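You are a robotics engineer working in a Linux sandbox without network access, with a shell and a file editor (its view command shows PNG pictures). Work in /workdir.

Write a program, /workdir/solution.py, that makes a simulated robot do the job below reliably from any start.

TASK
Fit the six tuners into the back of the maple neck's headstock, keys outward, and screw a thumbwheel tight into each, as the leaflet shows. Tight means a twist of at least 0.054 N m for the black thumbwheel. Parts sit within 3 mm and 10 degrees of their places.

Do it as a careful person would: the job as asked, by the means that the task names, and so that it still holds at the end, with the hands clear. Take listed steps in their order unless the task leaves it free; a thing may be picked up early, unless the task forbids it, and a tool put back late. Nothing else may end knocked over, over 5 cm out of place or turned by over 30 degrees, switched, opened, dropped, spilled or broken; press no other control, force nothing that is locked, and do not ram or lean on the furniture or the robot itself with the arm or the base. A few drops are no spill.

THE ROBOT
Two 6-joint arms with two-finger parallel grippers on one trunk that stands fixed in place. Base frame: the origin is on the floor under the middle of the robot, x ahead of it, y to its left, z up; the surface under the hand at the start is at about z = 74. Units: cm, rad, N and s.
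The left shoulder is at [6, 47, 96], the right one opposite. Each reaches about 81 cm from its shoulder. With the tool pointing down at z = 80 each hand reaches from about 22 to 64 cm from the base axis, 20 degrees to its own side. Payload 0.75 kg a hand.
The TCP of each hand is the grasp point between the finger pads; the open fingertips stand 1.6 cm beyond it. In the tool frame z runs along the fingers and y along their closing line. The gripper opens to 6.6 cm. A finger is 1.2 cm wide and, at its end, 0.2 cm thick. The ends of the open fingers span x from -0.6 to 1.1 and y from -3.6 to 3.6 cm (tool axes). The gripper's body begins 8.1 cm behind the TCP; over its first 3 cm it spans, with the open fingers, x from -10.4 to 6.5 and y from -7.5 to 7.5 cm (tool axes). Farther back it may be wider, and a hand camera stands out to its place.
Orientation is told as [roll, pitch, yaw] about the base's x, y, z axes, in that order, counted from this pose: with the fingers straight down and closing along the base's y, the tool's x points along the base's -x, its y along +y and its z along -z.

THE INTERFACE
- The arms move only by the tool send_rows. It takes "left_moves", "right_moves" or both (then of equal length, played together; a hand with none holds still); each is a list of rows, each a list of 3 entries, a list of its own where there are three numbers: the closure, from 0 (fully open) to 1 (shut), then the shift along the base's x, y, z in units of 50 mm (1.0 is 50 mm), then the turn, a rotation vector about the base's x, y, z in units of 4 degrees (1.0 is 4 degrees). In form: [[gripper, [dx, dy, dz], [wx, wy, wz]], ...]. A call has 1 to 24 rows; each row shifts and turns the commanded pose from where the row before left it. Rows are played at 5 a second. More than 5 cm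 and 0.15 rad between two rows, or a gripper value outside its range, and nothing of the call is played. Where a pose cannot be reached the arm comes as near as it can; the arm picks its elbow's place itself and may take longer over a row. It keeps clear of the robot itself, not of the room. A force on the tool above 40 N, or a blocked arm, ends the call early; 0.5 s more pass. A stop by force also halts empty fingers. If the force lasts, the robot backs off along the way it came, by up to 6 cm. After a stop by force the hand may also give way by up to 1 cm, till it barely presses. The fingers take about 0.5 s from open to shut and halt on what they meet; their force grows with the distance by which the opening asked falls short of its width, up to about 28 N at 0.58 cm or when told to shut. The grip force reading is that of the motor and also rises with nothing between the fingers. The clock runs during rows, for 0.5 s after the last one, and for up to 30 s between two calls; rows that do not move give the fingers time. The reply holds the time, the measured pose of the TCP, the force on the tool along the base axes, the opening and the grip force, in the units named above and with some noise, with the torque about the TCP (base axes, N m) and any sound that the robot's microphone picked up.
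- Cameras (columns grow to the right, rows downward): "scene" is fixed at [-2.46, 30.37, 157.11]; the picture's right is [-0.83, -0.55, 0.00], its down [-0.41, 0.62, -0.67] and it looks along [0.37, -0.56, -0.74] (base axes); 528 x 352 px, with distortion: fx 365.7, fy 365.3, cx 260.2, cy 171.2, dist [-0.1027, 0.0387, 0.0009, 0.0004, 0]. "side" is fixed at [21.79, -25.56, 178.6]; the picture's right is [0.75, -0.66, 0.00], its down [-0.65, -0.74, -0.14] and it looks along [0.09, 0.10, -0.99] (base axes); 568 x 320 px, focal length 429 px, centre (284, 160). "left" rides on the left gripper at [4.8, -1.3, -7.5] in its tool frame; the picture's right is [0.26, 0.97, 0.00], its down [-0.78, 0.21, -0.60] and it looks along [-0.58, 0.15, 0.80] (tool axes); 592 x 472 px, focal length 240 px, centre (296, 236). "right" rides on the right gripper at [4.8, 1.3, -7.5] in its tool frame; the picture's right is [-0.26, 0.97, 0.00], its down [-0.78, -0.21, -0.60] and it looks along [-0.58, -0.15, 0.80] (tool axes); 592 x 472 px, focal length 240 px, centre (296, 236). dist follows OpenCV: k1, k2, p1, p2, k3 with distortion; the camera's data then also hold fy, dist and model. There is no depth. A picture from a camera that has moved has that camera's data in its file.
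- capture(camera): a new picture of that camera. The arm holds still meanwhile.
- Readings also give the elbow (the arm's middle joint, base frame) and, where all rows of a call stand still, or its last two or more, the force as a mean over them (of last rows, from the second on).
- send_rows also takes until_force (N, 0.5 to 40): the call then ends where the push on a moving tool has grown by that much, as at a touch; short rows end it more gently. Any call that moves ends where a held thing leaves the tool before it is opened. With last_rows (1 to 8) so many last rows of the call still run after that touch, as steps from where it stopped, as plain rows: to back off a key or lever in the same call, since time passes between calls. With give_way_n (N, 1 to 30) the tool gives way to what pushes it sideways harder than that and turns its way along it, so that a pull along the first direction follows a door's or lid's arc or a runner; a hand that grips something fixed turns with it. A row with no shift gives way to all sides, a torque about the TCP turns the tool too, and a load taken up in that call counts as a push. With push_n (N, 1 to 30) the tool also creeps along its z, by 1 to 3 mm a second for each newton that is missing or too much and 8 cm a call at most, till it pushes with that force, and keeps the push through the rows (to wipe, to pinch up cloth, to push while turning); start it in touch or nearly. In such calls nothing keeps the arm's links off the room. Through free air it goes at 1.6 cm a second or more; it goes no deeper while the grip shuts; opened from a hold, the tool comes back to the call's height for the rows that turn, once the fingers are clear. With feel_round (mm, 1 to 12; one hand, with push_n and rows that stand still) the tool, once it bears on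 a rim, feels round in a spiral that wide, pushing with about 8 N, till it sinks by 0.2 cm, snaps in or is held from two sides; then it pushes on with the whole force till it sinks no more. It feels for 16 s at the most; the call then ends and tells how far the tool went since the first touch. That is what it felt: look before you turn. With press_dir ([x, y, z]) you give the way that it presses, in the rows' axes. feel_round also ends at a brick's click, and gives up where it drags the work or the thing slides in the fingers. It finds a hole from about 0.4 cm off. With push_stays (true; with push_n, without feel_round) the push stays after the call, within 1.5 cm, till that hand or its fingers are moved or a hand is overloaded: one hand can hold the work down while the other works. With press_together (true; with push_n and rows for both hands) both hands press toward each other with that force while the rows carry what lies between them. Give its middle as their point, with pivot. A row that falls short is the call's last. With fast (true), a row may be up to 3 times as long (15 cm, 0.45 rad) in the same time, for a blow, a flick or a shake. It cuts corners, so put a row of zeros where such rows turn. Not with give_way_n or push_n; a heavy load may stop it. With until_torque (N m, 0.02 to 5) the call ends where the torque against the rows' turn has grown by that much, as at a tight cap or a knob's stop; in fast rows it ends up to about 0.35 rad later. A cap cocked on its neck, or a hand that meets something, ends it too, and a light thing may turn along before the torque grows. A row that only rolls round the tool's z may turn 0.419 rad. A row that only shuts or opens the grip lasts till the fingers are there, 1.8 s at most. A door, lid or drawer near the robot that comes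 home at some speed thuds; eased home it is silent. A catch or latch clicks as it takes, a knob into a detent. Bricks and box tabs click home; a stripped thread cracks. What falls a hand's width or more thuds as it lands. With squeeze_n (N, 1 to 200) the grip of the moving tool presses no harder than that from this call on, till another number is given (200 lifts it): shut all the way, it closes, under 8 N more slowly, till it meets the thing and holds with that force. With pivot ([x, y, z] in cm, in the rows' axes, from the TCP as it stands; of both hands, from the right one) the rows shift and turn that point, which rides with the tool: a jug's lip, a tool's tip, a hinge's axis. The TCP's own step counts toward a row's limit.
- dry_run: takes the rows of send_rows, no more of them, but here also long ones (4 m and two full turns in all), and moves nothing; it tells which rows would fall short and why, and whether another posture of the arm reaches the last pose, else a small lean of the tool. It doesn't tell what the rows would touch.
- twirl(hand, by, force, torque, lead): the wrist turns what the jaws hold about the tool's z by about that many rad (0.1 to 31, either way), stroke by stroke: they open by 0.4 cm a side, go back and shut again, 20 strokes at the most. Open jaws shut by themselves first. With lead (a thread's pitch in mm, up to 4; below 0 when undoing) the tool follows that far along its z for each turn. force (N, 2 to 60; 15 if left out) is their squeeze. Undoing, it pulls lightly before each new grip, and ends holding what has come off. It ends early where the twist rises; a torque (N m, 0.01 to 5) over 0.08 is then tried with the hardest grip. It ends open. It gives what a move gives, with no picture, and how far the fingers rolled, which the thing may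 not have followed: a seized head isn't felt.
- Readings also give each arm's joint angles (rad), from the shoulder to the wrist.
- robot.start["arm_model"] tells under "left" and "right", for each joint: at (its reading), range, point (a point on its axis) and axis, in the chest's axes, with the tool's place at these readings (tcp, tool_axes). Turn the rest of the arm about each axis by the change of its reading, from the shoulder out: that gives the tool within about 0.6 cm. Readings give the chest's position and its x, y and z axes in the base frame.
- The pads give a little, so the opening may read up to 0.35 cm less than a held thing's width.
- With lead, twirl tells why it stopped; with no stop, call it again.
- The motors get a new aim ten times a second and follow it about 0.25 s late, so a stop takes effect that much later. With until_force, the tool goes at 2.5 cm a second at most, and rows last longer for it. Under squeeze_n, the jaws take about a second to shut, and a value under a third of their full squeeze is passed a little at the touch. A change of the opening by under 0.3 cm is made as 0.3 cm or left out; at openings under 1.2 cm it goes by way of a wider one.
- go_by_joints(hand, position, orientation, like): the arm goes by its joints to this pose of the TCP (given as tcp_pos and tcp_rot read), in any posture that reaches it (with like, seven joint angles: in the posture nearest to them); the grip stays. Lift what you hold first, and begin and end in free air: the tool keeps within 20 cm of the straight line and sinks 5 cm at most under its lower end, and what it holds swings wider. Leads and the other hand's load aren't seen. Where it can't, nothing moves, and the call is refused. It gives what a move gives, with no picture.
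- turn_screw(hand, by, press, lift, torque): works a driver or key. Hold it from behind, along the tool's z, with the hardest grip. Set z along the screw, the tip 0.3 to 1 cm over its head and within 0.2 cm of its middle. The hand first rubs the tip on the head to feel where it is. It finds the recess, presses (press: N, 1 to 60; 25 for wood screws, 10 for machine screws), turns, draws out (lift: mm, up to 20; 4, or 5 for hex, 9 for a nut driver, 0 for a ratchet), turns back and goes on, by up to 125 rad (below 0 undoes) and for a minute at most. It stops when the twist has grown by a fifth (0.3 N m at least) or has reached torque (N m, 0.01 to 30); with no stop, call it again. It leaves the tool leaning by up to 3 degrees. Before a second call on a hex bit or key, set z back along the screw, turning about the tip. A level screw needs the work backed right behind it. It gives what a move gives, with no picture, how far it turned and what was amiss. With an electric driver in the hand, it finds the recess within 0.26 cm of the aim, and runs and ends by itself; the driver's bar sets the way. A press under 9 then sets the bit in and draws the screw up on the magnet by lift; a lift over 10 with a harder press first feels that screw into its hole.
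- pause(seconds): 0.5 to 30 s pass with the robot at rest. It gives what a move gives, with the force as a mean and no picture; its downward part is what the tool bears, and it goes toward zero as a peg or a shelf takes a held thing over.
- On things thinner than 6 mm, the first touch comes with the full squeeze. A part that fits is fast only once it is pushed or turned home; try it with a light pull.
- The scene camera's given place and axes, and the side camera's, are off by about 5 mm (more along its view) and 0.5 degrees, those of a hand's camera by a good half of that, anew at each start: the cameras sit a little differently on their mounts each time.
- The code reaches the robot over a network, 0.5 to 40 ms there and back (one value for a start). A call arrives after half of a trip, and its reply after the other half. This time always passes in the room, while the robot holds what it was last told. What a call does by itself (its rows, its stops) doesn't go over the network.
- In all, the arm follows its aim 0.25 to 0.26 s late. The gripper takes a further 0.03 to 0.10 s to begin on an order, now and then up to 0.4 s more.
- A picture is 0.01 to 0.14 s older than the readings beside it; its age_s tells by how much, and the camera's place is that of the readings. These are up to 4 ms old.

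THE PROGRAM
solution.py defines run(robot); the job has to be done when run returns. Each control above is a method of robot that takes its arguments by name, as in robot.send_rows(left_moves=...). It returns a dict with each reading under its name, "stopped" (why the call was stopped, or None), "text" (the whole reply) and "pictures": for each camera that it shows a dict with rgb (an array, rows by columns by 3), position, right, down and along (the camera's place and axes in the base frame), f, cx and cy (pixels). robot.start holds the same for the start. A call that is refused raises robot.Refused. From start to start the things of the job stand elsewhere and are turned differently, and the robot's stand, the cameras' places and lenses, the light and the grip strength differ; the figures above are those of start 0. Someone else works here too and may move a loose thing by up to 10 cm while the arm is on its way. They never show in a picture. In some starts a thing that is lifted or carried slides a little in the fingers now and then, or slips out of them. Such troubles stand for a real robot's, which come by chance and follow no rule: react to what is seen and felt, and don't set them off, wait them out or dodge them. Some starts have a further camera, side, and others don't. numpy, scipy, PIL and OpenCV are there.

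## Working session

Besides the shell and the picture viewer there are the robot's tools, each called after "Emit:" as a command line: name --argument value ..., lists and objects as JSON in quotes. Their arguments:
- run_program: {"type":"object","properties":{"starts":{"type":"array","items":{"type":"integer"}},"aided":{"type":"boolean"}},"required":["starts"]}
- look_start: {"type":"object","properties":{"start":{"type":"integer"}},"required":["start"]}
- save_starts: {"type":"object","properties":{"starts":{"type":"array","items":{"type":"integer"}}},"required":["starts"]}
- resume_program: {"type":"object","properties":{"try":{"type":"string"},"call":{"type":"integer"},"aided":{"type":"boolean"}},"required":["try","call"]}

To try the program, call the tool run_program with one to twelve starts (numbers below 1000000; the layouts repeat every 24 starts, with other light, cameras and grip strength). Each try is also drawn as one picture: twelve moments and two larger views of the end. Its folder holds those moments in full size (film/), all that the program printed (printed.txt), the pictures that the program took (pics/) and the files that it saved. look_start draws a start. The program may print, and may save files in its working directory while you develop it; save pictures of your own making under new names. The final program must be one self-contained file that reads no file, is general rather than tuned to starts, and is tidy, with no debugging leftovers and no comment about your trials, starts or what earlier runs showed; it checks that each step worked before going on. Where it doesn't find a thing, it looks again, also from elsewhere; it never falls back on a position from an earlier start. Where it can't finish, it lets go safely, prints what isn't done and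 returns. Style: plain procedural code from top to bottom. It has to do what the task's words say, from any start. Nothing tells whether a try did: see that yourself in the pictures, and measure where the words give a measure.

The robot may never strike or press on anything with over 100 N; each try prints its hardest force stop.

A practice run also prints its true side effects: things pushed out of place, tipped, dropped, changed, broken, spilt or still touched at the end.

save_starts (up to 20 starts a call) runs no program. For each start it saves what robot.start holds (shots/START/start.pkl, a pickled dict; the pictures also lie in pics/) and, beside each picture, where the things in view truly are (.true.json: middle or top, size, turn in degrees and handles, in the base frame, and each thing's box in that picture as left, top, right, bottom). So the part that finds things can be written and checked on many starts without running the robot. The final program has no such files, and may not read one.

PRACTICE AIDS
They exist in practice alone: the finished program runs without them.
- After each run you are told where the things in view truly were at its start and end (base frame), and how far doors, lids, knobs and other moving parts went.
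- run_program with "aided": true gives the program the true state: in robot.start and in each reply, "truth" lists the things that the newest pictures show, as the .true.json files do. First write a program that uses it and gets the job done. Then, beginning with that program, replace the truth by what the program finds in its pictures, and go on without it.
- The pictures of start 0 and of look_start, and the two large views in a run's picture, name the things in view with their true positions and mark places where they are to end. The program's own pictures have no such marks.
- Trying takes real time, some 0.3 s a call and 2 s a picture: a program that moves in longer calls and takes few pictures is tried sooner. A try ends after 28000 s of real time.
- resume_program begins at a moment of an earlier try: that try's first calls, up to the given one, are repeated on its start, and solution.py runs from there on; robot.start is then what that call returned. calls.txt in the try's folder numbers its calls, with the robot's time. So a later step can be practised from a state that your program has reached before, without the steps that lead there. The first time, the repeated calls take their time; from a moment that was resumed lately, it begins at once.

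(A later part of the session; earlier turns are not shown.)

Emit:
run_program --starts '[432,433,434,435,436,437,438,439,440,441,442,451]'

```text
start 432: the program ran to its end; ended at 2575 s after 1259 calls; force stops 0; side effects: none; picture: runs/063_start432/film.png
truly, at the start (base frame, cm): treble side tuner middle [31.5, 7.7, 75.3], turned -34.0 degrees; treble side tuner middle [40.5, -5.5, 76.6], turned -90.0 degrees; treble side tuner middle [40.5, -11.0, 76.6], turned -90.0 degrees; bass side tuner middle [41.5, 7.4, 75.3], turned -157.0 degrees; bass side tuner middle [33.1, -5.5, 76.6], turned -90.0 degrees; bass side tuner middle [33.1, -11.0, 76.6], turned -90.0 degrees; black thumbwheel middle [29.0, -15.8, 74.8], turned -2.0 degrees; black thumbwheel middle [46.5, -18.2, 74.8], turned -6.0 degrees; black thumbwheel middle [29.2, -19.9, 74.8], turned 170.0 degrees; black thumbwheel middle [29.7, -25.0, 74.8], turned -121.0 degrees; black thumbwheel middle [46.2, -30.8, 74.8], turned 15.0 degrees; black thumbwheel middle [34.4, -41.0, 74.8], turned 170.0 degrees; tuner block middle [36.8, -5.8, 75.6], turned -90.0 degrees; red tape gun middle [45.7, 19.4, 76.9], turned 2.0 degrees; maple guitar neck middle [54.3, -29.2, 77.6], turned -90.0 degrees; thumbwheel block middle [38.3, -27.0, 74.8], turned -90.0 degrees
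truly, at the end (base frame, cm): treble side tuner middle [58.4, -7.9, 78.0], turned -94.0 degrees; treble side tuner middle [58.4, -3.9, 78.0], turned -93.0 degrees; treble side tuner middle [58.4, 0.1, 78.0], turned -90.0 degrees; bass side tuner middle [50.1, -7.7, 78.0], turned -94.0 degrees; bass side tuner middle [50.1, 0.2, 78.0], turned -94.0 degrees; bass side tuner middle [50.1, -3.7, 78.0], turned -94.0 degrees; black thumbwheel middle [56.9, -8.3, 80.0], turned -56.0 degrees; black thumbwheel middle [56.9, -0.3, 80.0], turned 61.0 degrees; black thumbwheel middle [51.5, -0.3, 80.0], turned 105.0 degrees; black thumbwheel middle [51.5, -4.3, 80.0], turned -81.0 degrees; black thumbwheel middle [56.9, -4.3, 80.0], turned 96.0 degrees; black thumbwheel middle [51.5, -8.3, 80.0], turned -153.0 degrees; maple guitar neck middle [54.2, -28.5, 77.6], turned -90.0 degrees; brown carton right bottom flap middle [34.8, 39.0, 74.4], turned to -0.0 degrees (shut 90.0, open 0.0); brown carton back bottom flap middle [34.4, 42.5, 75.1], turned to 0.0 degrees (shut 90.0, open 0.0); thumbwheel block middle [38.3, -27.0, 74.8], turned -90.0 degrees
truly, parts that move: brown carton right bottom flap turns from 90 (shut) to 0 (open) degrees: -0 at the start, -0 to -0 on the way, -0 at the end; brown carton back bottom flap turns from 90 (shut) to 0 (open) degrees: 0 at the start, 0 to 0 on the way, 0 at the end; brown carton right wall turns from 90 (shut) to 0 (open) degrees: 2 at the start, 2 to 2 on the way, 2 at the end

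start 433: the program ran to its end; ended at 2555 s after 1260 calls; force stops 1, the hardest at 40 N; side effects: none; picture: runs/063_start433/film.png
truly, at the start (base frame, cm): treble side tuner middle [41.5, 4.0, 76.6], turned -83.0 degrees; treble side tuner middle [42.2, -1.5, 76.6], turned -83.0 degrees; treble side tuner middle [42.8, -7.0, 76.6], turned -83.0 degrees; bass side tuner middle [34.2, 3.1, 76.6], turned -83.0 degrees; bass side tuner middle [34.9, -2.4, 76.6], turned -83.0 degrees; bass side tuner middle [35.5, -7.8, 76.6], turned -83.0 degrees; black thumbwheel middle [28.1, -25.0, 74.8], turned 85.0 degrees; black thumbwheel middle [46.0, -22.6, 74.8], turned 74.0 degrees; black thumbwheel middle [40.6, -18.7, 74.8], turned 134.0 degrees; black thumbwheel middle [39.2, -39.5, 74.8], turned -108.0 degrees; black thumbwheel middle [39.5, -44.3, 74.8], turned 42.0 degrees; black thumbwheel middle [46.9, -34.7, 74.8], turned -142.0 degrees; tuner block middle [38.5, -2.1, 75.6], turned -83.0 degrees; thumbwheel block middle [38.3, -27.0, 74.8], turned -90.0 degrees; maple guitar neck middle [54.3, -29.2, 77.6], turned -90.0 degrees; red tape gun middle [45.6, 19.4, 76.9], turned 2.0 degrees
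truly, at the end (base frame, cm): treble side tuner middle [58.6, 0.4, 78.0], turned -94.0 degrees; treble side tuner middle [58.6, -3.6, 78.0], turned -93.0 degrees; treble side tuner middle [58.6, -7.6, 78.0], turned -93.0 degrees; bass side tuner middle [50.3, 0.5, 78.0], turned -94.0 degrees; bass side tuner middle [50.2, -7.4, 78.0], turned -94.0 degrees; bass side tuner middle [50.3, -3.5, 78.0], turned -94.0 degrees; black thumbwheel middle [51.7, -4.0, 80.0], turned -10.0 degrees; black thumbwheel middle [57.1, 0.0, 80.0], turned 137.0 degrees; black thumbwheel middle [51.7, -8.0, 80.0], turned 47.0 degrees; black thumbwheel middle [57.1, -8.0, 80.0], turned -9.0 degrees; black thumbwheel middle [51.7, 0.0, 80.0], turned 136.0 degrees; black thumbwheel middle [57.1, -4.0, 80.0], turned -55.0 degrees; thumbwheel block middle [38.3, -27.0, 74.8], turned -90.0 degrees; maple guitar neck middle [54.3, -28.2, 77.6], turned -90.0 degrees; brown carton right bottom flap middle [34.8, 39.0, 74.4], turned to -0.0 degrees (shut 90.0, open 0.0); brown carton back bottom flap middle [34.4, 42.5, 75.1], turned to 0.0 degrees (shut 90.0, open 0.0)
truly, parts that move: brown carton right bottom flap turns from 90 (shut) to 0 (open) degrees: -0 at the start, -0 to -0 on the way, -0 at the end; brown carton back bottom flap turns from 90 (shut) to 0 (open) degrees: 0 at the start, 0 to 0 on the way, 0 at the end; brown carton right wall turns from 90 (shut) to 0 (open) degrees: 2 at the start, 2 to 2 on the way, 2 at the end

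start 434: the program ran to its end; ended at 3947 s after 2147 calls; force stops 0; side effects: none; picture: runs/063_start434/film.png
truly, at the start (base frame, cm): treble side tuner middle [37.0, -1.8, 75.3], turned 97.0 degrees; treble side tuner middle [54.9, 0.3, 76.6], turned -80.0 degrees; treble side tuner middle [55.9, -5.1, 76.6], turned -80.0 degrees; bass side tuner middle [46.7, 4.5, 76.6], turned -80.0 degrees; bass side tuner middle [47.7, -0.9, 76.6], turned -80.0 degrees; bass side tuner middle [47.1, -15.2, 75.3], turned 164.0 degrees; black thumbwheel middle [41.7, -11.6, 74.8], turned 92.0 degrees; black thumbwheel middle [54.4, -40.1, 74.8], turned -78.0 degrees; black thumbwheel middle [54.5, -20.4, 74.8], turned -138.0 degrees; black thumbwheel middle [57.2, -13.0, 74.8], turned 64.0 degrees; black thumbwheel middle [39.4, -37.4, 74.8], turned 108.0 degrees; black thumbwheel middle [55.8, -28.2, 74.8], turned -82.0 degrees; tuner block middle [51.3, -0.5, 75.6], turned -80.0 degrees; red tape gun middle [55.6, 19.4, 76.9], turned 2.0 degrees; thumbwheel block middle [48.3, -27.0, 74.8], turned -90.0 degrees; brown carton right bottom flap middle [44.8, 39.0, 74.4], turned to -0.0 degrees (shut 90.0, open 0.0)
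truly, at the end (base frame, cm): treble side tuner middle [68.5, -7.9, 78.0], turned -93.0 degrees; treble side tuner middle [68.5, -3.9, 78.0], turned -93.0 degrees; treble side tuner middle [68.5, 0.1, 78.0], turned -94.0 degrees; bass side tuner middle [60.1, 0.2, 78.0], turned -94.0 degrees; bass side tuner middle [60.1, -3.8, 78.0], turned -94.0 degrees; bass side tuner middle [60.1, -7.8, 78.0], turned -94.0 degrees; black thumbwheel middle [67.0, -4.3, 80.0], turned 153.0 degrees; black thumbwheel middle [67.0, -0.3, 80.0], turned -118.0 degrees; black thumbwheel middle [61.6, -8.3, 80.0], turned -118.0 degrees; black thumbwheel middle [61.6, -0.3, 80.0], turned 87.0 degrees; black thumbwheel middle [61.6, -4.3, 80.0], turned -153.0 degrees; black thumbwheel middle [67.0, -8.3, 80.0], turned -153.0 degrees; thumbwheel block middle [48.3, -27.0, 74.8], turned -90.0 degrees; brown carton right bottom flap middle [44.8, 39.0, 74.4], turned to -0.0 degrees (shut 90.0, open 0.0); brown carton back bottom flap middle [44.4, 42.5, 75.1], turned to 0.0 degrees (shut 90.0, open 0.0); maple guitar neck middle [64.3, -28.5, 77.6], turned -90.0 degrees
truly, parts that move: brown carton right bottom flap turns from 90 (shut) to 0 (open) degrees: -0 at the start, -0 to -0 on the way, -0 at the end; brown carton back bottom flap turns from 90 (shut) to 0 (open) degrees: 0 at the start, 0 to 0 on the way, 0 at the end; brown carton right wall turns from 90 (shut) to 0 (open) degrees: 2 at the start, 2 to 2 on the way, 2 at the end; brown carton right top flap turns from 90 (shut) to 0 (open) degrees: -0 at the start, -0 to -0 on the way, -0 at the end

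start 435: the program ran to its end; ended at 2547 s after 1287 calls; force stops 0; side effects: none; picture: runs/063_start435/film.png
truly, at the start (base frame, cm): treble side tuner middle [39.3, 2.8, 76.6], turned -95.0 degrees; treble side tuner middle [38.7, -2.7, 76.6], turned -95.0 degrees; treble side tuner middle [38.2, -8.2, 76.6], turned -95.0 degrees; bass side tuner middle [31.9, 3.5, 76.6], turned -95.0 degrees; bass side tuner middle [31.4, -2.0, 76.6], turned -95.0 degrees; bass side tuner middle [30.9, -7.5, 76.6], turned -95.0 degrees; black thumbwheel middle [29.3, -21.4, 74.8], turned 71.0 degrees; black thumbwheel middle [39.4, -37.8, 74.8], turned -60.0 degrees; black thumbwheel middle [30.3, -16.9, 74.8], turned -54.0 degrees; black thumbwheel middle [47.0, -15.1, 74.8], turned 176.0 degrees; black thumbwheel middle [47.1, -28.5, 74.8], turned -32.0 degrees; black thumbwheel middle [28.7, -28.7, 74.8], turned -87.0 degrees; tuner block middle [35.1, -2.5, 75.6], turned -95.0 degrees; maple guitar neck middle [54.3, -29.2, 77.6], turned -90.0 degrees; red tape gun middle [45.7, 19.4, 76.9], turned 2.0 degrees; thumbwheel block middle [38.3, -27.0, 74.8], turned -90.0 degrees
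truly, at the end (base frame, cm): treble side tuner middle [58.5, -8.0, 78.0], turned -92.0 degrees; treble side tuner middle [58.5, 0.0, 78.0], turned -94.0 degrees; treble side tuner middle [58.5, -4.0, 78.0], turned -93.0 degrees; bass side tuner middle [50.2, -3.8, 78.0], turned -94.0 degrees; bass side tuner middle [50.2, 0.2, 78.0], turned -94.0 degrees; bass side tuner middle [50.2, -7.8, 78.0], turned -94.0 degrees; black thumbwheel middle [51.6, -0.4, 80.0], turned 136.0 degrees; black thumbwheel middle [51.6, -4.4, 80.0], turned -15.0 degrees; black thumbwheel middle [57.0, -8.4, 80.0], turned -42.0 degrees; black thumbwheel middle [57.0, -0.4, 80.0], turned -140.0 degrees; black thumbwheel middle [57.0, -4.4, 80.0], turned 35.0 degrees; black thumbwheel middle [51.6, -8.4, 80.0], turned -83.0 degrees; maple guitar neck middle [54.3, -28.6, 77.6], turned -90.0 degrees; thumbwheel block middle [38.3, -27.0, 74.8], turned -90.0 degrees; brown carton right bottom flap middle [34.8, 39.0, 74.4], turned to -0.0 degrees (shut 90.0, open 0.0); brown carton back bottom flap middle [34.4, 42.5, 75.1], turned to 0.0 degrees (shut 90.0, open 0.0)
truly, parts that move: brown carton right bottom flap turns from 90 (shut) to 0 (open) degrees: -0 at the start, -0 to -0 on the way, -0 at the end; brown carton back bottom flap turns from 90 (shut) to 0 (open) degrees: 0 at the start, 0 to 0 on the way, 0 at the end

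start 436: the program ran to its end; ended at 2579 s after 1292 calls; force stops 0; side effects: none; picture: runs/063_start436/film.png
truly, at the start (base frame, cm): treble side tuner middle [43.1, 3.8, 76.6], turned -88.0 degrees; treble side tuner middle [43.4, -1.7, 76.6], turned -88.0 degrees; treble side tuner middle [43.6, -7.2, 76.6], turned -88.0 degrees; bass side tuner middle [35.8, 3.5, 76.6], turned -88.0 degrees; bass side tuner middle [36.0, -2.0, 76.6], turned -88.0 degrees; bass side tuner middle [36.3, -7.5, 76.6], turned -88.0 degrees; black thumbwheel middle [29.0, -26.9, 74.8], turned -49.0 degrees; black thumbwheel middle [34.0, -29.1, 75.6], turned -123.0 degrees; black thumbwheel middle [46.0, -42.0, 74.8], turned 51.0 degrees; black thumbwheel middle [32.7, -40.8, 74.8], turned -32.0 degrees; black thumbwheel middle [30.6, -15.2, 74.8], turned 65.0 degrees; black thumbwheel middle [47.1, -31.1, 74.8], turned -91.0 degrees; tuner block middle [39.7, -2.0, 75.6], turned -88.0 degrees; red tape gun middle [45.7, 19.4, 76.9], turned 2.0 degrees; thumbwheel block middle [38.3, -27.0, 74.8], turned -90.0 degrees; maple guitar neck middle [54.3, -29.2, 77.6], turned -90.0 degrees
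truly, at the end (base frame, cm): treble side tuner middle [58.6, -4.0, 78.0], turned -92.0 degrees; treble side tuner middle [58.6, 0.0, 78.0], turned -94.0 degrees; treble side tuner middle [58.6, -8.0, 78.0], turned -94.0 degrees; bass side tuner middle [50.3, 0.2, 78.0], turned -94.0 degrees; bass side tuner middle [50.2, -7.8, 78.0], turned -94.0 degrees; bass side tuner middle [50.2, -3.8, 78.0], turned -94.0 degrees; black thumbwheel middle [51.7, -0.4, 80.0], turned 4.0 degrees; black thumbwheel middle [51.7, -8.4, 80.0], turned -48.0 degrees; black thumbwheel middle [57.1, -8.3, 80.0], turned 124.0 degrees; black thumbwheel middle [51.7, -4.4, 80.0], turned 77.0 degrees; black thumbwheel middle [57.1, -0.3, 80.0], turned -40.0 degrees; black thumbwheel middle [57.1, -4.4, 80.0], turned -19.0 degrees; brown carton right bottom flap middle [34.8, 39.0, 74.4], turned to -0.0 degrees (shut 90.0, open 0.0); brown carton back bottom flap middle [34.4, 42.5, 75.1], turned to 0.0 degrees (shut 90.0, open 0.0); thumbwheel block middle [38.4, -27.0, 74.8], turned -90.0 degrees; brown carton right wall middle [43.3, 39.0, 74.4], turned to 2.0 degrees (shut 90.0, open 0.0)
truly, parts that move: brown carton right bottom flap turns from 90 (shut) to 0 (open) degrees: -0 at the start, -0 to -0 on the way, -0 at the end; brown carton back bottom flap turns from 90 (shut) to 0 (open) degrees: 0 at the start, 0 to 0 on the way, 0 at the end; brown carton right wall turns from 90 (shut) to 0 (open) degrees: 2 at the start, 2 to 2 on the way, 2 at the end

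start 437: the program ran to its end; ended at 2695 s after 1350 calls; force stops 1, the hardest at 40 N; side effects: none; picture: runs/063_start437/film.png
truly, at the start (base frame, cm): treble side tuner middle [43.7, 3.1, 75.3], turned -55.0 degrees; treble side tuner middle [43.1, -9.8, 76.6], turned -91.0 degrees; treble side tuner middle [43.0, -15.3, 76.6], turned -91.0 degrees; bass side tuner middle [35.8, -4.2, 76.6], turned -91.0 degrees; bass side tuner middle [35.7, -9.7, 76.6], turned -91.0 degrees; bass side tuner middle [35.7, -15.2, 76.6], turned -91.0 degrees; black thumbwheel middle [46.4, -34.8, 74.8], turned -99.0 degrees; black thumbwheel middle [28.2, -20.1, 74.8], turned 134.0 degrees; black thumbwheel middle [29.1, -31.4, 74.8], turned 58.0 degrees; black thumbwheel middle [29.2, -27.1, 74.8], turned -25.0 degrees; black thumbwheel middle [40.7, -40.3, 74.8], turned -59.0 degrees; black thumbwheel middle [46.9, -45.7, 74.8], turned -71.0 degrees; tuner block middle [39.4, -10.0, 75.6], turned -91.0 degrees; thumbwheel block middle [38.3, -27.0, 74.8], turned -90.0 degrees; maple guitar neck middle [54.3, -29.2, 77.6], turned -90.0 degrees; red tape gun middle [45.7, 19.4, 76.9], turned 2.0 degrees
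truly, at the end (base frame, cm): treble side tuner middle [58.5, -7.9, 78.0], turned -94.0 degrees; treble side tuner middle [58.5, 0.1, 78.0], turned -94.0 degrees; treble side tuner middle [58.5, -3.9, 78.0], turned -94.0 degrees; bass side tuner middle [50.2, 0.3, 78.0], turned -94.0 degrees; bass side tuner middle [50.1, -3.7, 78.0], turned -94.0 degrees; bass side tuner middle [50.1, -7.7, 78.0], turned -94.0 degrees; black thumbwheel middle [57.0, -4.2, 80.0], turned -22.0 degrees; black thumbwheel middle [51.6, -8.2, 80.0], turned 134.0 degrees; black thumbwheel middle [51.6, -0.2, 80.0], turned 154.0 degrees; black thumbwheel middle [57.0, -8.2, 80.0], turned 48.0 degrees; black thumbwheel middle [51.6, -4.3, 80.0], turned -82.0 degrees; black thumbwheel middle [57.0, -0.2, 80.0], turned 14.0 degrees; thumbwheel block middle [38.3, -27.0, 74.8], turned -90.0 degrees; maple guitar neck middle [54.3, -28.5, 77.6], turned -90.0 degrees; tuner block middle [39.3, -10.1, 75.6], turned -90.0 degrees; brown carton right bottom flap middle [34.8, 39.0, 74.4], turned to -0.0 degrees (shut 90.0, open 0.0)
truly, parts that move: brown carton right bottom flap turns from 90 (shut) to 0 (open) degrees: -0 at the start, -0 to -0 on the way, -0 at the end; brown carton back bottom flap turns from 90 (shut) to 0 (open) degrees: 0 at the start, 0 to 0 on the way, 0 at the end

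start 438: the program ran to its end; ended at 2597 s after 1316 calls; force stops 0; side effects: none; picture: runs/063_start438/film.png
truly, at the start (base frame, cm): treble side tuner middle [44.0, -3.8, 76.6], turned -81.0 degrees; treble side tuner middle [44.9, -9.2, 76.6], turned -81.0 degrees; treble side tuner middle [45.8, -14.7, 76.6], turned -81.0 degrees; bass side tuner middle [36.1, 3.0, 75.3], turned -54.0 degrees; bass side tuner middle [37.7, -10.4, 76.6], turned -81.0 degrees; bass side tuner middle [38.6, -15.9, 76.6], turned -81.0 degrees; black thumbwheel middle [32.1, -12.1, 74.8], turned 132.0 degrees; black thumbwheel middle [44.5, -27.9, 74.8], turned -166.0 degrees; black thumbwheel middle [36.9, -37.6, 74.8], turned -46.0 degrees; black thumbwheel middle [46.3, -23.9, 74.8], turned 81.0 degrees; black thumbwheel middle [26.7, -24.8, 74.8], turned -68.0 degrees; black thumbwheel middle [45.2, -40.8, 74.8], turned -94.0 degrees; maple guitar neck middle [54.3, -29.2, 77.6], turned -90.0 degrees; thumbwheel block middle [38.3, -27.0, 74.8], turned -90.0 degrees; tuner block middle [41.3, -10.0, 75.6], turned -81.0 degrees; red tape gun middle [45.7, 19.4, 76.9], turned 2.0 degrees
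truly, at the end (base frame, cm): treble side tuner middle [58.5, -3.7, 78.0], turned -93.0 degrees; treble side tuner middle [58.5, 0.3, 78.0], turned -94.0 degrees; treble side tuner middle [58.5, -7.7, 78.0], turned -94.0 degrees; bass side tuner middle [50.1, -7.5, 78.0], turned -94.0 degrees; bass side tuner middle [50.1, 0.5, 78.0], turned -94.0 degrees; bass side tuner middle [50.1, -3.5, 78.0], turned -94.0 degrees; black thumbwheel middle [57.0, -4.0, 80.0], turned -169.0 degrees; black thumbwheel middle [51.6, -0.1, 80.0], turned -123.0 degrees; black thumbwheel middle [51.6, -4.1, 80.0], turned -70.0 degrees; black thumbwheel middle [57.0, 0.0, 80.0], turned 48.0 degrees; black thumbwheel middle [51.6, -8.1, 80.0], turned -140.0 degrees; black thumbwheel middle [57.0, -8.0, 80.0], turned -124.0 degrees; maple guitar neck middle [54.2, -28.3, 77.6], turned -90.0 degrees; thumbwheel block middle [38.3, -27.0, 74.8], turned -90.0 degrees; brown carton right bottom flap middle [34.8, 39.0, 74.4], turned to -0.0 degrees (shut 90.0, open 0.0); brown carton back bottom flap middle [34.4, 42.5, 75.1], turned to 0.0 degrees (shut 90.0, open 0.0)
truly, parts that move: brown carton right bottom flap turns from 90 (shut) to 0 (open) degrees: -0 at the start, -0 to -0 on the way, -0 at the end; brown carton back bottom flap turns from 90 (shut) to 0 (open) degrees: 0 at the start, 0 to 0 on the way, 0 at the end

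start 439: the program ran to its end; ended at 3728 s after 2011 calls; force stops 3, the hardest at 43 N; side effects: none; picture: runs/063_start439/film.png
truly, at the start (base frame, cm): treble side tuner middle [52.3, -0.4, 76.6], turned -85.0 degrees; treble side tuner middle [52.8, -5.9, 76.6], turned -85.0 degrees; treble side tuner middle [53.2, -11.4, 76.6], turned -85.0 degrees; bass side tuner middle [47.0, 7.6, 75.3], turned -51.0 degrees; bass side tuner middle [45.5, -6.5, 76.6], turned -85.0 degrees; bass side tuner middle [45.9, -12.0, 76.6], turned -85.0 degrees; black thumbwheel middle [39.1, -24.0, 74.8], turned 156.0 degrees; black thumbwheel middle [39.1, -7.2, 74.8], turned 77.0 degrees; black thumbwheel middle [49.9, -39.1, 74.8], turned -148.0 degrees; black thumbwheel middle [57.1, -25.5, 74.8], turned 150.0 degrees; black thumbwheel middle [51.6, -33.9, 75.5], turned 13.0 degrees; black thumbwheel middle [55.9, -18.6, 74.8], turned 17.0 degrees; tuner block middle [49.1, -6.4, 75.6], turned -85.0 degrees; red tape gun middle [55.7, 19.4, 76.9], turned 2.0 degrees; thumbwheel block middle [48.3, -27.0, 74.8], turned -90.0 degrees; brown carton right bottom flap middle [44.8, 39.0, 74.4], turned to -0.0 degrees (shut 90.0, open 0.0)
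truly, at the end (base frame, cm): treble side tuner middle [68.5, -3.7, 78.0], turned -93.0 degrees; treble side tuner middle [68.5, -7.7, 78.0], turned -94.0 degrees; treble side tuner middle [68.6, 0.3, 78.0], turned -94.0 degrees; bass side tuner middle [60.2, -7.6, 78.0], turned -94.0 degrees; bass side tuner middle [60.2, -3.6, 78.0], turned -94.0 degrees; bass side tuner middle [60.2, 0.4, 78.0], turned -94.0 degrees; black thumbwheel middle [67.0, -8.1, 80.0], turned -110.0 degrees; black thumbwheel middle [67.1, -0.1, 80.0], turned 12.0 degrees; black thumbwheel middle [67.1, -4.1, 80.0], turned 149.0 degrees; black thumbwheel middle [61.7, -4.1, 80.0], turned -163.0 degrees; black thumbwheel middle [61.6, -8.1, 80.0], turned 90.0 degrees; black thumbwheel middle [61.7, -0.1, 80.0], turned -16.0 degrees; thumbwheel block middle [48.3, -26.9, 74.8], turned -89.0 degrees; brown carton right bottom flap middle [44.8, 39.0, 74.4], turned to -0.0 degrees (shut 90.0, open 0.0); brown carton back bottom flap middle [44.4, 42.5, 75.1], turned to 0.0 degrees (shut 90.0, open 0.0); tuner block middle [49.1, -6.5, 75.6], turned -85.0 degrees
truly, parts that move: brown carton right bottom flap turns from 90 (shut) to 0 (open) degrees: -0 at the start, -0 to -0 on the way, -0 at the end; brown carton back bottom flap turns from 90 (shut) to 0 (open) degrees: 0 at the start, 0 to 0 on the way, 0 at the end

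start 440: the program ran to its end; ended at 2578 s after 1259 calls; force stops 0; side effects: none; picture: runs/063_start440/film.png
truly, at the start (base frame, cm): treble side tuner middle [36.4, -0.9, 76.6], turned -72.0 degrees; treble side tuner middle [38.1, -6.1, 76.6], turned -72.0 degrees; treble side tuner middle [39.9, -11.3, 76.6], turned -72.0 degrees; bass side tuner middle [29.4, -3.2, 76.6], turned -72.0 degrees; bass side tuner middle [31.1, -8.4, 76.6], turned -72.0 degrees; bass side tuner middle [36.7, -21.2, 75.3], turned -7.0 degrees; black thumbwheel middle [41.8, -19.8, 74.8], turned -151.0 degrees; black thumbwheel middle [39.2, -50.2, 74.8], turned 156.0 degrees; black thumbwheel middle [31.9, -54.2, 74.8], turned 135.0 degrees; black thumbwheel middle [27.1, -21.9, 74.8], turned 170.0 degrees; black thumbwheel middle [35.9, -44.1, 74.8], turned -82.0 degrees; black thumbwheel middle [37.9, -57.1, 74.8], turned 130.0 degrees; maple guitar neck middle [49.3, -34.2, 77.6], turned -90.0 degrees; tuner block middle [34.7, -7.4, 75.6], turned -72.0 degrees; thumbwheel block middle [33.3, -32.0, 74.8], turned -90.0 degrees; red tape gun middle [40.7, 14.4, 76.9], turned 2.0 degrees
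truly, at the end (base frame, cm): treble side tuner middle [53.6, -5.3, 78.0], turned -94.0 degrees; treble side tuner middle [53.6, -13.3, 78.0], turned -94.0 degrees; treble side tuner middle [53.6, -9.3, 78.0], turned -94.0 degrees; bass side tuner middle [45.3, -9.1, 78.0], turned -94.0 degrees; bass side tuner middle [45.3, -5.1, 78.0], turned -94.0 degrees; bass side tuner middle [45.2, -13.1, 78.0], turned -95.0 degrees; black thumbwheel middle [52.1, -5.6, 80.0], turned -128.0 degrees; black thumbwheel middle [52.1, -9.6, 80.0], turned 178.0 degrees; black thumbwheel middle [46.7, -9.6, 80.0], turned 151.0 degrees; black thumbwheel middle [46.7, -5.6, 80.0], turned -167.0 degrees; black thumbwheel middle [52.1, -13.6, 80.0], turned -33.0 degrees; black thumbwheel middle [46.7, -13.6, 80.0], turned 117.0 degrees; maple guitar neck middle [49.3, -33.9, 77.6], turned -90.0 degrees; thumbwheel block middle [33.3, -32.0, 74.8], turned -90.0 degrees; brown carton back bottom flap middle [29.4, 37.5, 75.1], turned to 0.0 degrees (shut 90.0, open 0.0); brown carton right bottom flap middle [29.8, 34.0, 74.4], turned to -0.0 degrees (shut 90.0, open 0.0)
truly, parts that move: brown carton back bottom flap turns from 90 (shut) to 0 (open) degrees: 0 at the start, 0 to 0 on the way, 0 at the end; brown carton right bottom flap turns from 90 (shut) to 0 (open) degrees: -0 at the start, -0 to -0 on the way, -0 at the end; brown carton back wall turns from 90 (shut) to 0 (open) degrees: 178 at the start, 178 to 178 on the way, 178 at the end

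start 441: the program ran to its end; ended at 2691 s after 1331 calls; force stops 0; side effects: none; picture: runs/063_start441/film.png
truly, at the start (base frame, cm): treble side tuner middle [41.1, 0.2, 76.6], turned -91.0 degrees; treble side tuner middle [41.0, -5.3, 76.6], turned -91.0 degrees; treble side tuner middle [41.0, -10.8, 76.6], turned -91.0 degrees; bass side tuner middle [33.7, 0.3, 76.6], turned -91.0 degrees; bass side tuner middle [33.7, -5.2, 76.6], turned -91.0 degrees; bass side tuner middle [33.6, -10.7, 76.6], turned -91.0 degrees; black thumbwheel middle [46.5, -18.6, 74.8], turned -58.0 degrees; black thumbwheel middle [42.4, -17.8, 74.8], turned 161.0 degrees; black thumbwheel middle [37.9, -37.3, 74.8], turned -131.0 degrees; black thumbwheel middle [46.2, -24.5, 74.8], turned 176.0 degrees; black thumbwheel middle [46.9, -29.3, 74.8], turned 4.0 degrees; black thumbwheel middle [45.8, -38.4, 74.8], turned 147.0 degrees; maple guitar neck middle [54.3, -29.2, 77.6], turned -90.0 degrees; tuner block middle [37.4, -5.4, 75.6], turned -91.0 degrees; thumbwheel block middle [38.3, -27.0, 74.8], turned -90.0 degrees; red tape gun middle [45.7, 19.4, 76.9], turned 2.0 degrees
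truly, at the end (base frame, cm): treble side tuner middle [58.5, 0.4, 78.0], turned -94.0 degrees; treble side tuner middle [58.5, -3.6, 78.0], turned -93.0 degrees; treble side tuner middle [58.5, -7.6, 78.0], turned -94.0 degrees; bass side tuner middle [50.2, -3.4, 78.0], turned -94.0 degrees; bass side tuner middle [50.2, 0.6, 78.0], turned -94.0 degrees; bass side tuner middle [50.2, -7.4, 78.0], turned -94.0 degrees; black thumbwheel middle [57.0, -4.0, 80.0], turned -3.0 degrees; black thumbwheel middle [57.0, -8.0, 80.0], turned 127.0 degrees; black thumbwheel middle [51.6, -4.0, 80.0], turned 176.0 degrees; black thumbwheel middle [51.7, 0.0, 80.0], turned -130.0 degrees; black thumbwheel middle [57.0, 0.1, 80.0], turned 92.0 degrees; black thumbwheel middle [51.6, -8.0, 80.0], turned -119.0 degrees; maple guitar neck middle [54.3, -28.2, 77.6], turned -90.0 degrees; thumbwheel block middle [38.3, -27.0, 74.8], turned -90.0 degrees; brown carton right bottom flap middle [34.8, 39.0, 74.4], turned to -0.0 degrees (shut 90.0, open 0.0); brown carton back bottom flap middle [34.4, 42.5, 75.1], turned to 0.0 degrees (shut 90.0, open 0.0)
truly, parts that move: brown carton right bottom flap turns from 90 (shut) to 0 (open) degrees: -0 at the start, -0 to -0 on the way, -0 at the end; brown carton back bottom flap turns from 90 (shut) to 0 (open) degrees: 0 at the start, 0 to 0 on the way, 0 at the end

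start 442: the program ran to its end; ended at 2774 s after 1361 calls; force stops 1, the hardest at 40 N; side effects: none; picture: runs/063_start442/film.png
truly, at the start (base frame, cm): treble side tuner middle [40.5, 0.0, 76.6], turned -90.0 degrees; treble side tuner middle [40.5, -5.5, 76.6], turned -90.0 degrees; treble side tuner middle [35.8, -17.0, 75.3], turned 145.0 degrees; bass side tuner middle [32.4, 6.9, 75.3], turned -53.0 degrees; bass side tuner middle [33.1, -5.5, 76.6], turned -90.0 degrees; bass side tuner middle [33.1, -11.0, 76.6], turned -90.0 degrees; black thumbwheel middle [36.2, -35.9, 74.8], turned 112.0 degrees; black thumbwheel middle [29.5, -18.9, 74.8], turned 166.0 degrees; black thumbwheel middle [29.3, -23.2, 74.8], turned 97.0 degrees; black thumbwheel middle [28.1, -29.8, 74.8], turned -89.0 degrees; black thumbwheel middle [46.3, -43.6, 74.8], turned 17.0 degrees; black thumbwheel middle [46.2, -32.3, 74.8], turned -7.0 degrees; tuner block middle [36.8, -5.7, 75.6], turned -90.0 degrees; red tape gun middle [45.7, 19.4, 76.9], turned 2.0 degrees; thumbwheel block middle [38.3, -27.0, 74.8], turned -90.0 degrees; maple guitar neck middle [54.3, -29.2, 77.6], turned -90.0 degrees
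truly, at the end (base frame, cm): treble side tuner middle [58.4, -0.1, 78.0], turned -94.0 degrees; treble side tuner middle [58.4, -4.1, 78.0], turned -94.0 degrees; treble side tuner middle [58.4, -8.1, 78.0], turned -93.0 degrees; bass side tuner middle [50.0, -7.9, 78.0], turned -94.0 degrees; bass side tuner middle [50.0, 0.1, 78.0], turned -94.0 degrees; bass side tuner middle [50.0, -3.9, 78.0], turned -92.0 degrees; black thumbwheel middle [51.5, -4.4, 80.0], turned 42.0 degrees; black thumbwheel middle [56.9, -8.4, 80.0], turned -143.0 degrees; black thumbwheel middle [51.5, -0.5, 80.0], turned 159.0 degrees; black thumbwheel middle [51.5, -8.5, 80.0], turned 168.0 degrees; black thumbwheel middle [56.9, -0.4, 80.0], turned 125.0 degrees; black thumbwheel middle [56.9, -4.4, 80.0], turned 70.0 degrees; brown carton right bottom flap middle [34.8, 39.0, 74.4], turned to -0.0 degrees (shut 90.0, open 0.0); brown carton back bottom flap middle [34.4, 42.5, 75.1], turned to 0.0 degrees (shut 90.0, open 0.0); brown carton right wall middle [43.3, 39.0, 74.4], turned to 2.0 degrees (shut 90.0, open 0.0); red tape gun middle [45.7, 19.4, 76.9], turned 2.0 degrees
truly, parts that move: brown carton right bottom flap turns from 90 (shut) to 0 (open) degrees: -0 at the start, -0 to -0 on the way, -0 at the end; brown carton back bottom flap turns from 90 (shut) to 0 (open) degrees: 0 at the start, 0 to 0 on the way, 0 at the end; brown carton right wall turns from 90 (shut) to 0 (open) degrees: 2 at the start, 2 to 2 on the way, 2 at the end

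start 451: the program ran to its end; ended at 2594 s after 1254 calls; force stops 0; side effects: none; picture: runs/063_start451/film.png
truly, at the start (base frame, cm): treble side tuner middle [42.5, 0.0, 76.6], turned -88.0 degrees; treble side tuner middle [42.7, -5.5, 76.6], turned -88.0 degrees; treble side tuner middle [42.9, -11.0, 76.6], turned -88.0 degrees; bass side tuner middle [35.2, -0.2, 76.6], turned -88.0 degrees; bass side tuner middle [35.3, -5.7, 76.6], turned -88.0 degrees; bass side tuner middle [35.5, -11.2, 76.6], turned -88.0 degrees; black thumbwheel middle [30.6, -29.2, 74.8], turned 130.0 degrees; black thumbwheel middle [32.7, -49.2, 74.8], turned 9.0 degrees; black thumbwheel middle [34.3, -19.4, 74.8], turned 49.0 degrees; black thumbwheel middle [47.2, -26.2, 74.8], turned 173.0 degrees; black thumbwheel middle [27.5, -38.0, 74.8], turned 161.0 degrees; black thumbwheel middle [46.2, -32.8, 74.8], turned 77.0 degrees; tuner block middle [39.0, -5.8, 75.6], turned -88.0 degrees; red tape gun middle [45.7, 14.4, 76.9], turned 2.0 degrees; thumbwheel block middle [38.3, -32.0, 74.8], turned -90.0 degrees; maple guitar neck middle [54.3, -34.2, 77.6], turned -90.0 degrees
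truly, at the end (base frame, cm): treble side tuner middle [58.5, -9.0, 78.0], turned -94.0 degrees; treble side tuner middle [58.5, -5.0, 78.0], turned -94.0 degrees; treble side tuner middle [58.5, -13.0, 78.0], turned -94.0 degrees; bass side tuner middle [50.2, -8.8, 78.0], turned -94.0 degrees; bass side tuner middle [50.2, -4.9, 78.0], turned -94.0 degrees; bass side tuner middle [50.2, -12.9, 78.0], turned -94.0 degrees; black thumbwheel middle [51.6, -5.4, 80.0], turned 172.0 degrees; black thumbwheel middle [51.6, -9.4, 80.0], turned -48.0 degrees; black thumbwheel middle [57.0, -13.4, 80.0], turned 64.0 degrees; black thumbwheel middle [57.0, -5.4, 80.0], turned -171.0 degrees; black thumbwheel middle [51.6, -13.4, 80.0], turned 166.0 degrees; black thumbwheel middle [57.0, -9.4, 80.0], turned 137.0 degrees; thumbwheel block middle [38.3, -32.0, 74.8], turned -90.0 degrees; maple guitar neck middle [54.3, -33.6, 77.6], turned -90.0 degrees; brown carton back bottom flap middle [34.4, 37.5, 75.1], turned to 0.0 degrees (shut 90.0, open 0.0); brown carton right bottom flap middle [34.8, 34.0, 74.4], turned to -0.0 degrees (shut 90.0, open 0.0)
truly, parts that move: brown carton back bottom flap turns from 90 (shut) to 0 (open) degrees: 0 at the start, 0 to 0 on the way, 0 at the end; brown carton right bottom flap turns from 90 (shut) to 0 (open) degrees: -0 at the start, -0 to -0 on the way, -0 at the end; brown carton right wall turns from 90 (shut) to 0 (open) degrees: 2 at the start, 2 to 2 on the way, 2 at the end
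```

```bash
cd /workdir; for d in runs/063_*; do echo "$d: $(wc -c < $d/printed.txt) bytes printed; $(cmp $d/solution.py solution.py && echo same)"; done; head -c 600 runs/063_start439/calls.txt; grep -il "thud\|crack\|left the tool" runs/063_*/calls.txt
```

```text
runs/063_start432: 0 bytes printed; same
runs/063_start433: 0 bytes printed; same
runs/063_start434: 0 bytes printed; same
runs/063_start435: 0 bytes printed; same
runs/063_start436: 0 bytes printed; same
runs/063_start437: 0 bytes printed; same
runs/063_start438: 0 bytes printed; same
runs/063_start439: 0 bytes printed; same
runs/063_start440: 0 bytes printed; same
runs/063_start441: 0 bytes printed; same
runs/063_start442: 0 bytes printed; same
runs/063_start451: 0 bytes printed; same
1 1.8 s send_rows
2 2.5 s go_by_joints
3 6.2 s send_rows
4 6.2 s capture
5 8.8 s send_rows
6 8.8 s capture
7 11.7 s send_rows
8 11.7 s capture
9 13.2 s send_rows
10 13.2 s capture
11 15.8 s send_rows
12 15.8 s capture
13 18.9 s send_rows
14 18.9 s capture
15 20.6 s send_rows
16 20.6 s capture
17 23.4 s send_rows
18 23.4 s capture
19 26.8 s send_rows
20 26.8 s capture
21 28.7 s send_rows
22 28.7 s capture
23 30.7 s send_rows
24 30.7 s capture
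25 32.9 s send_rows
26 32.9 s capture
27 34.9 s send_rows
28 34.9 s capture
29 37.0 s send_rows
30 37.0 s capture
31 38.7 s send_rows
32 38.7 s capture
33
```

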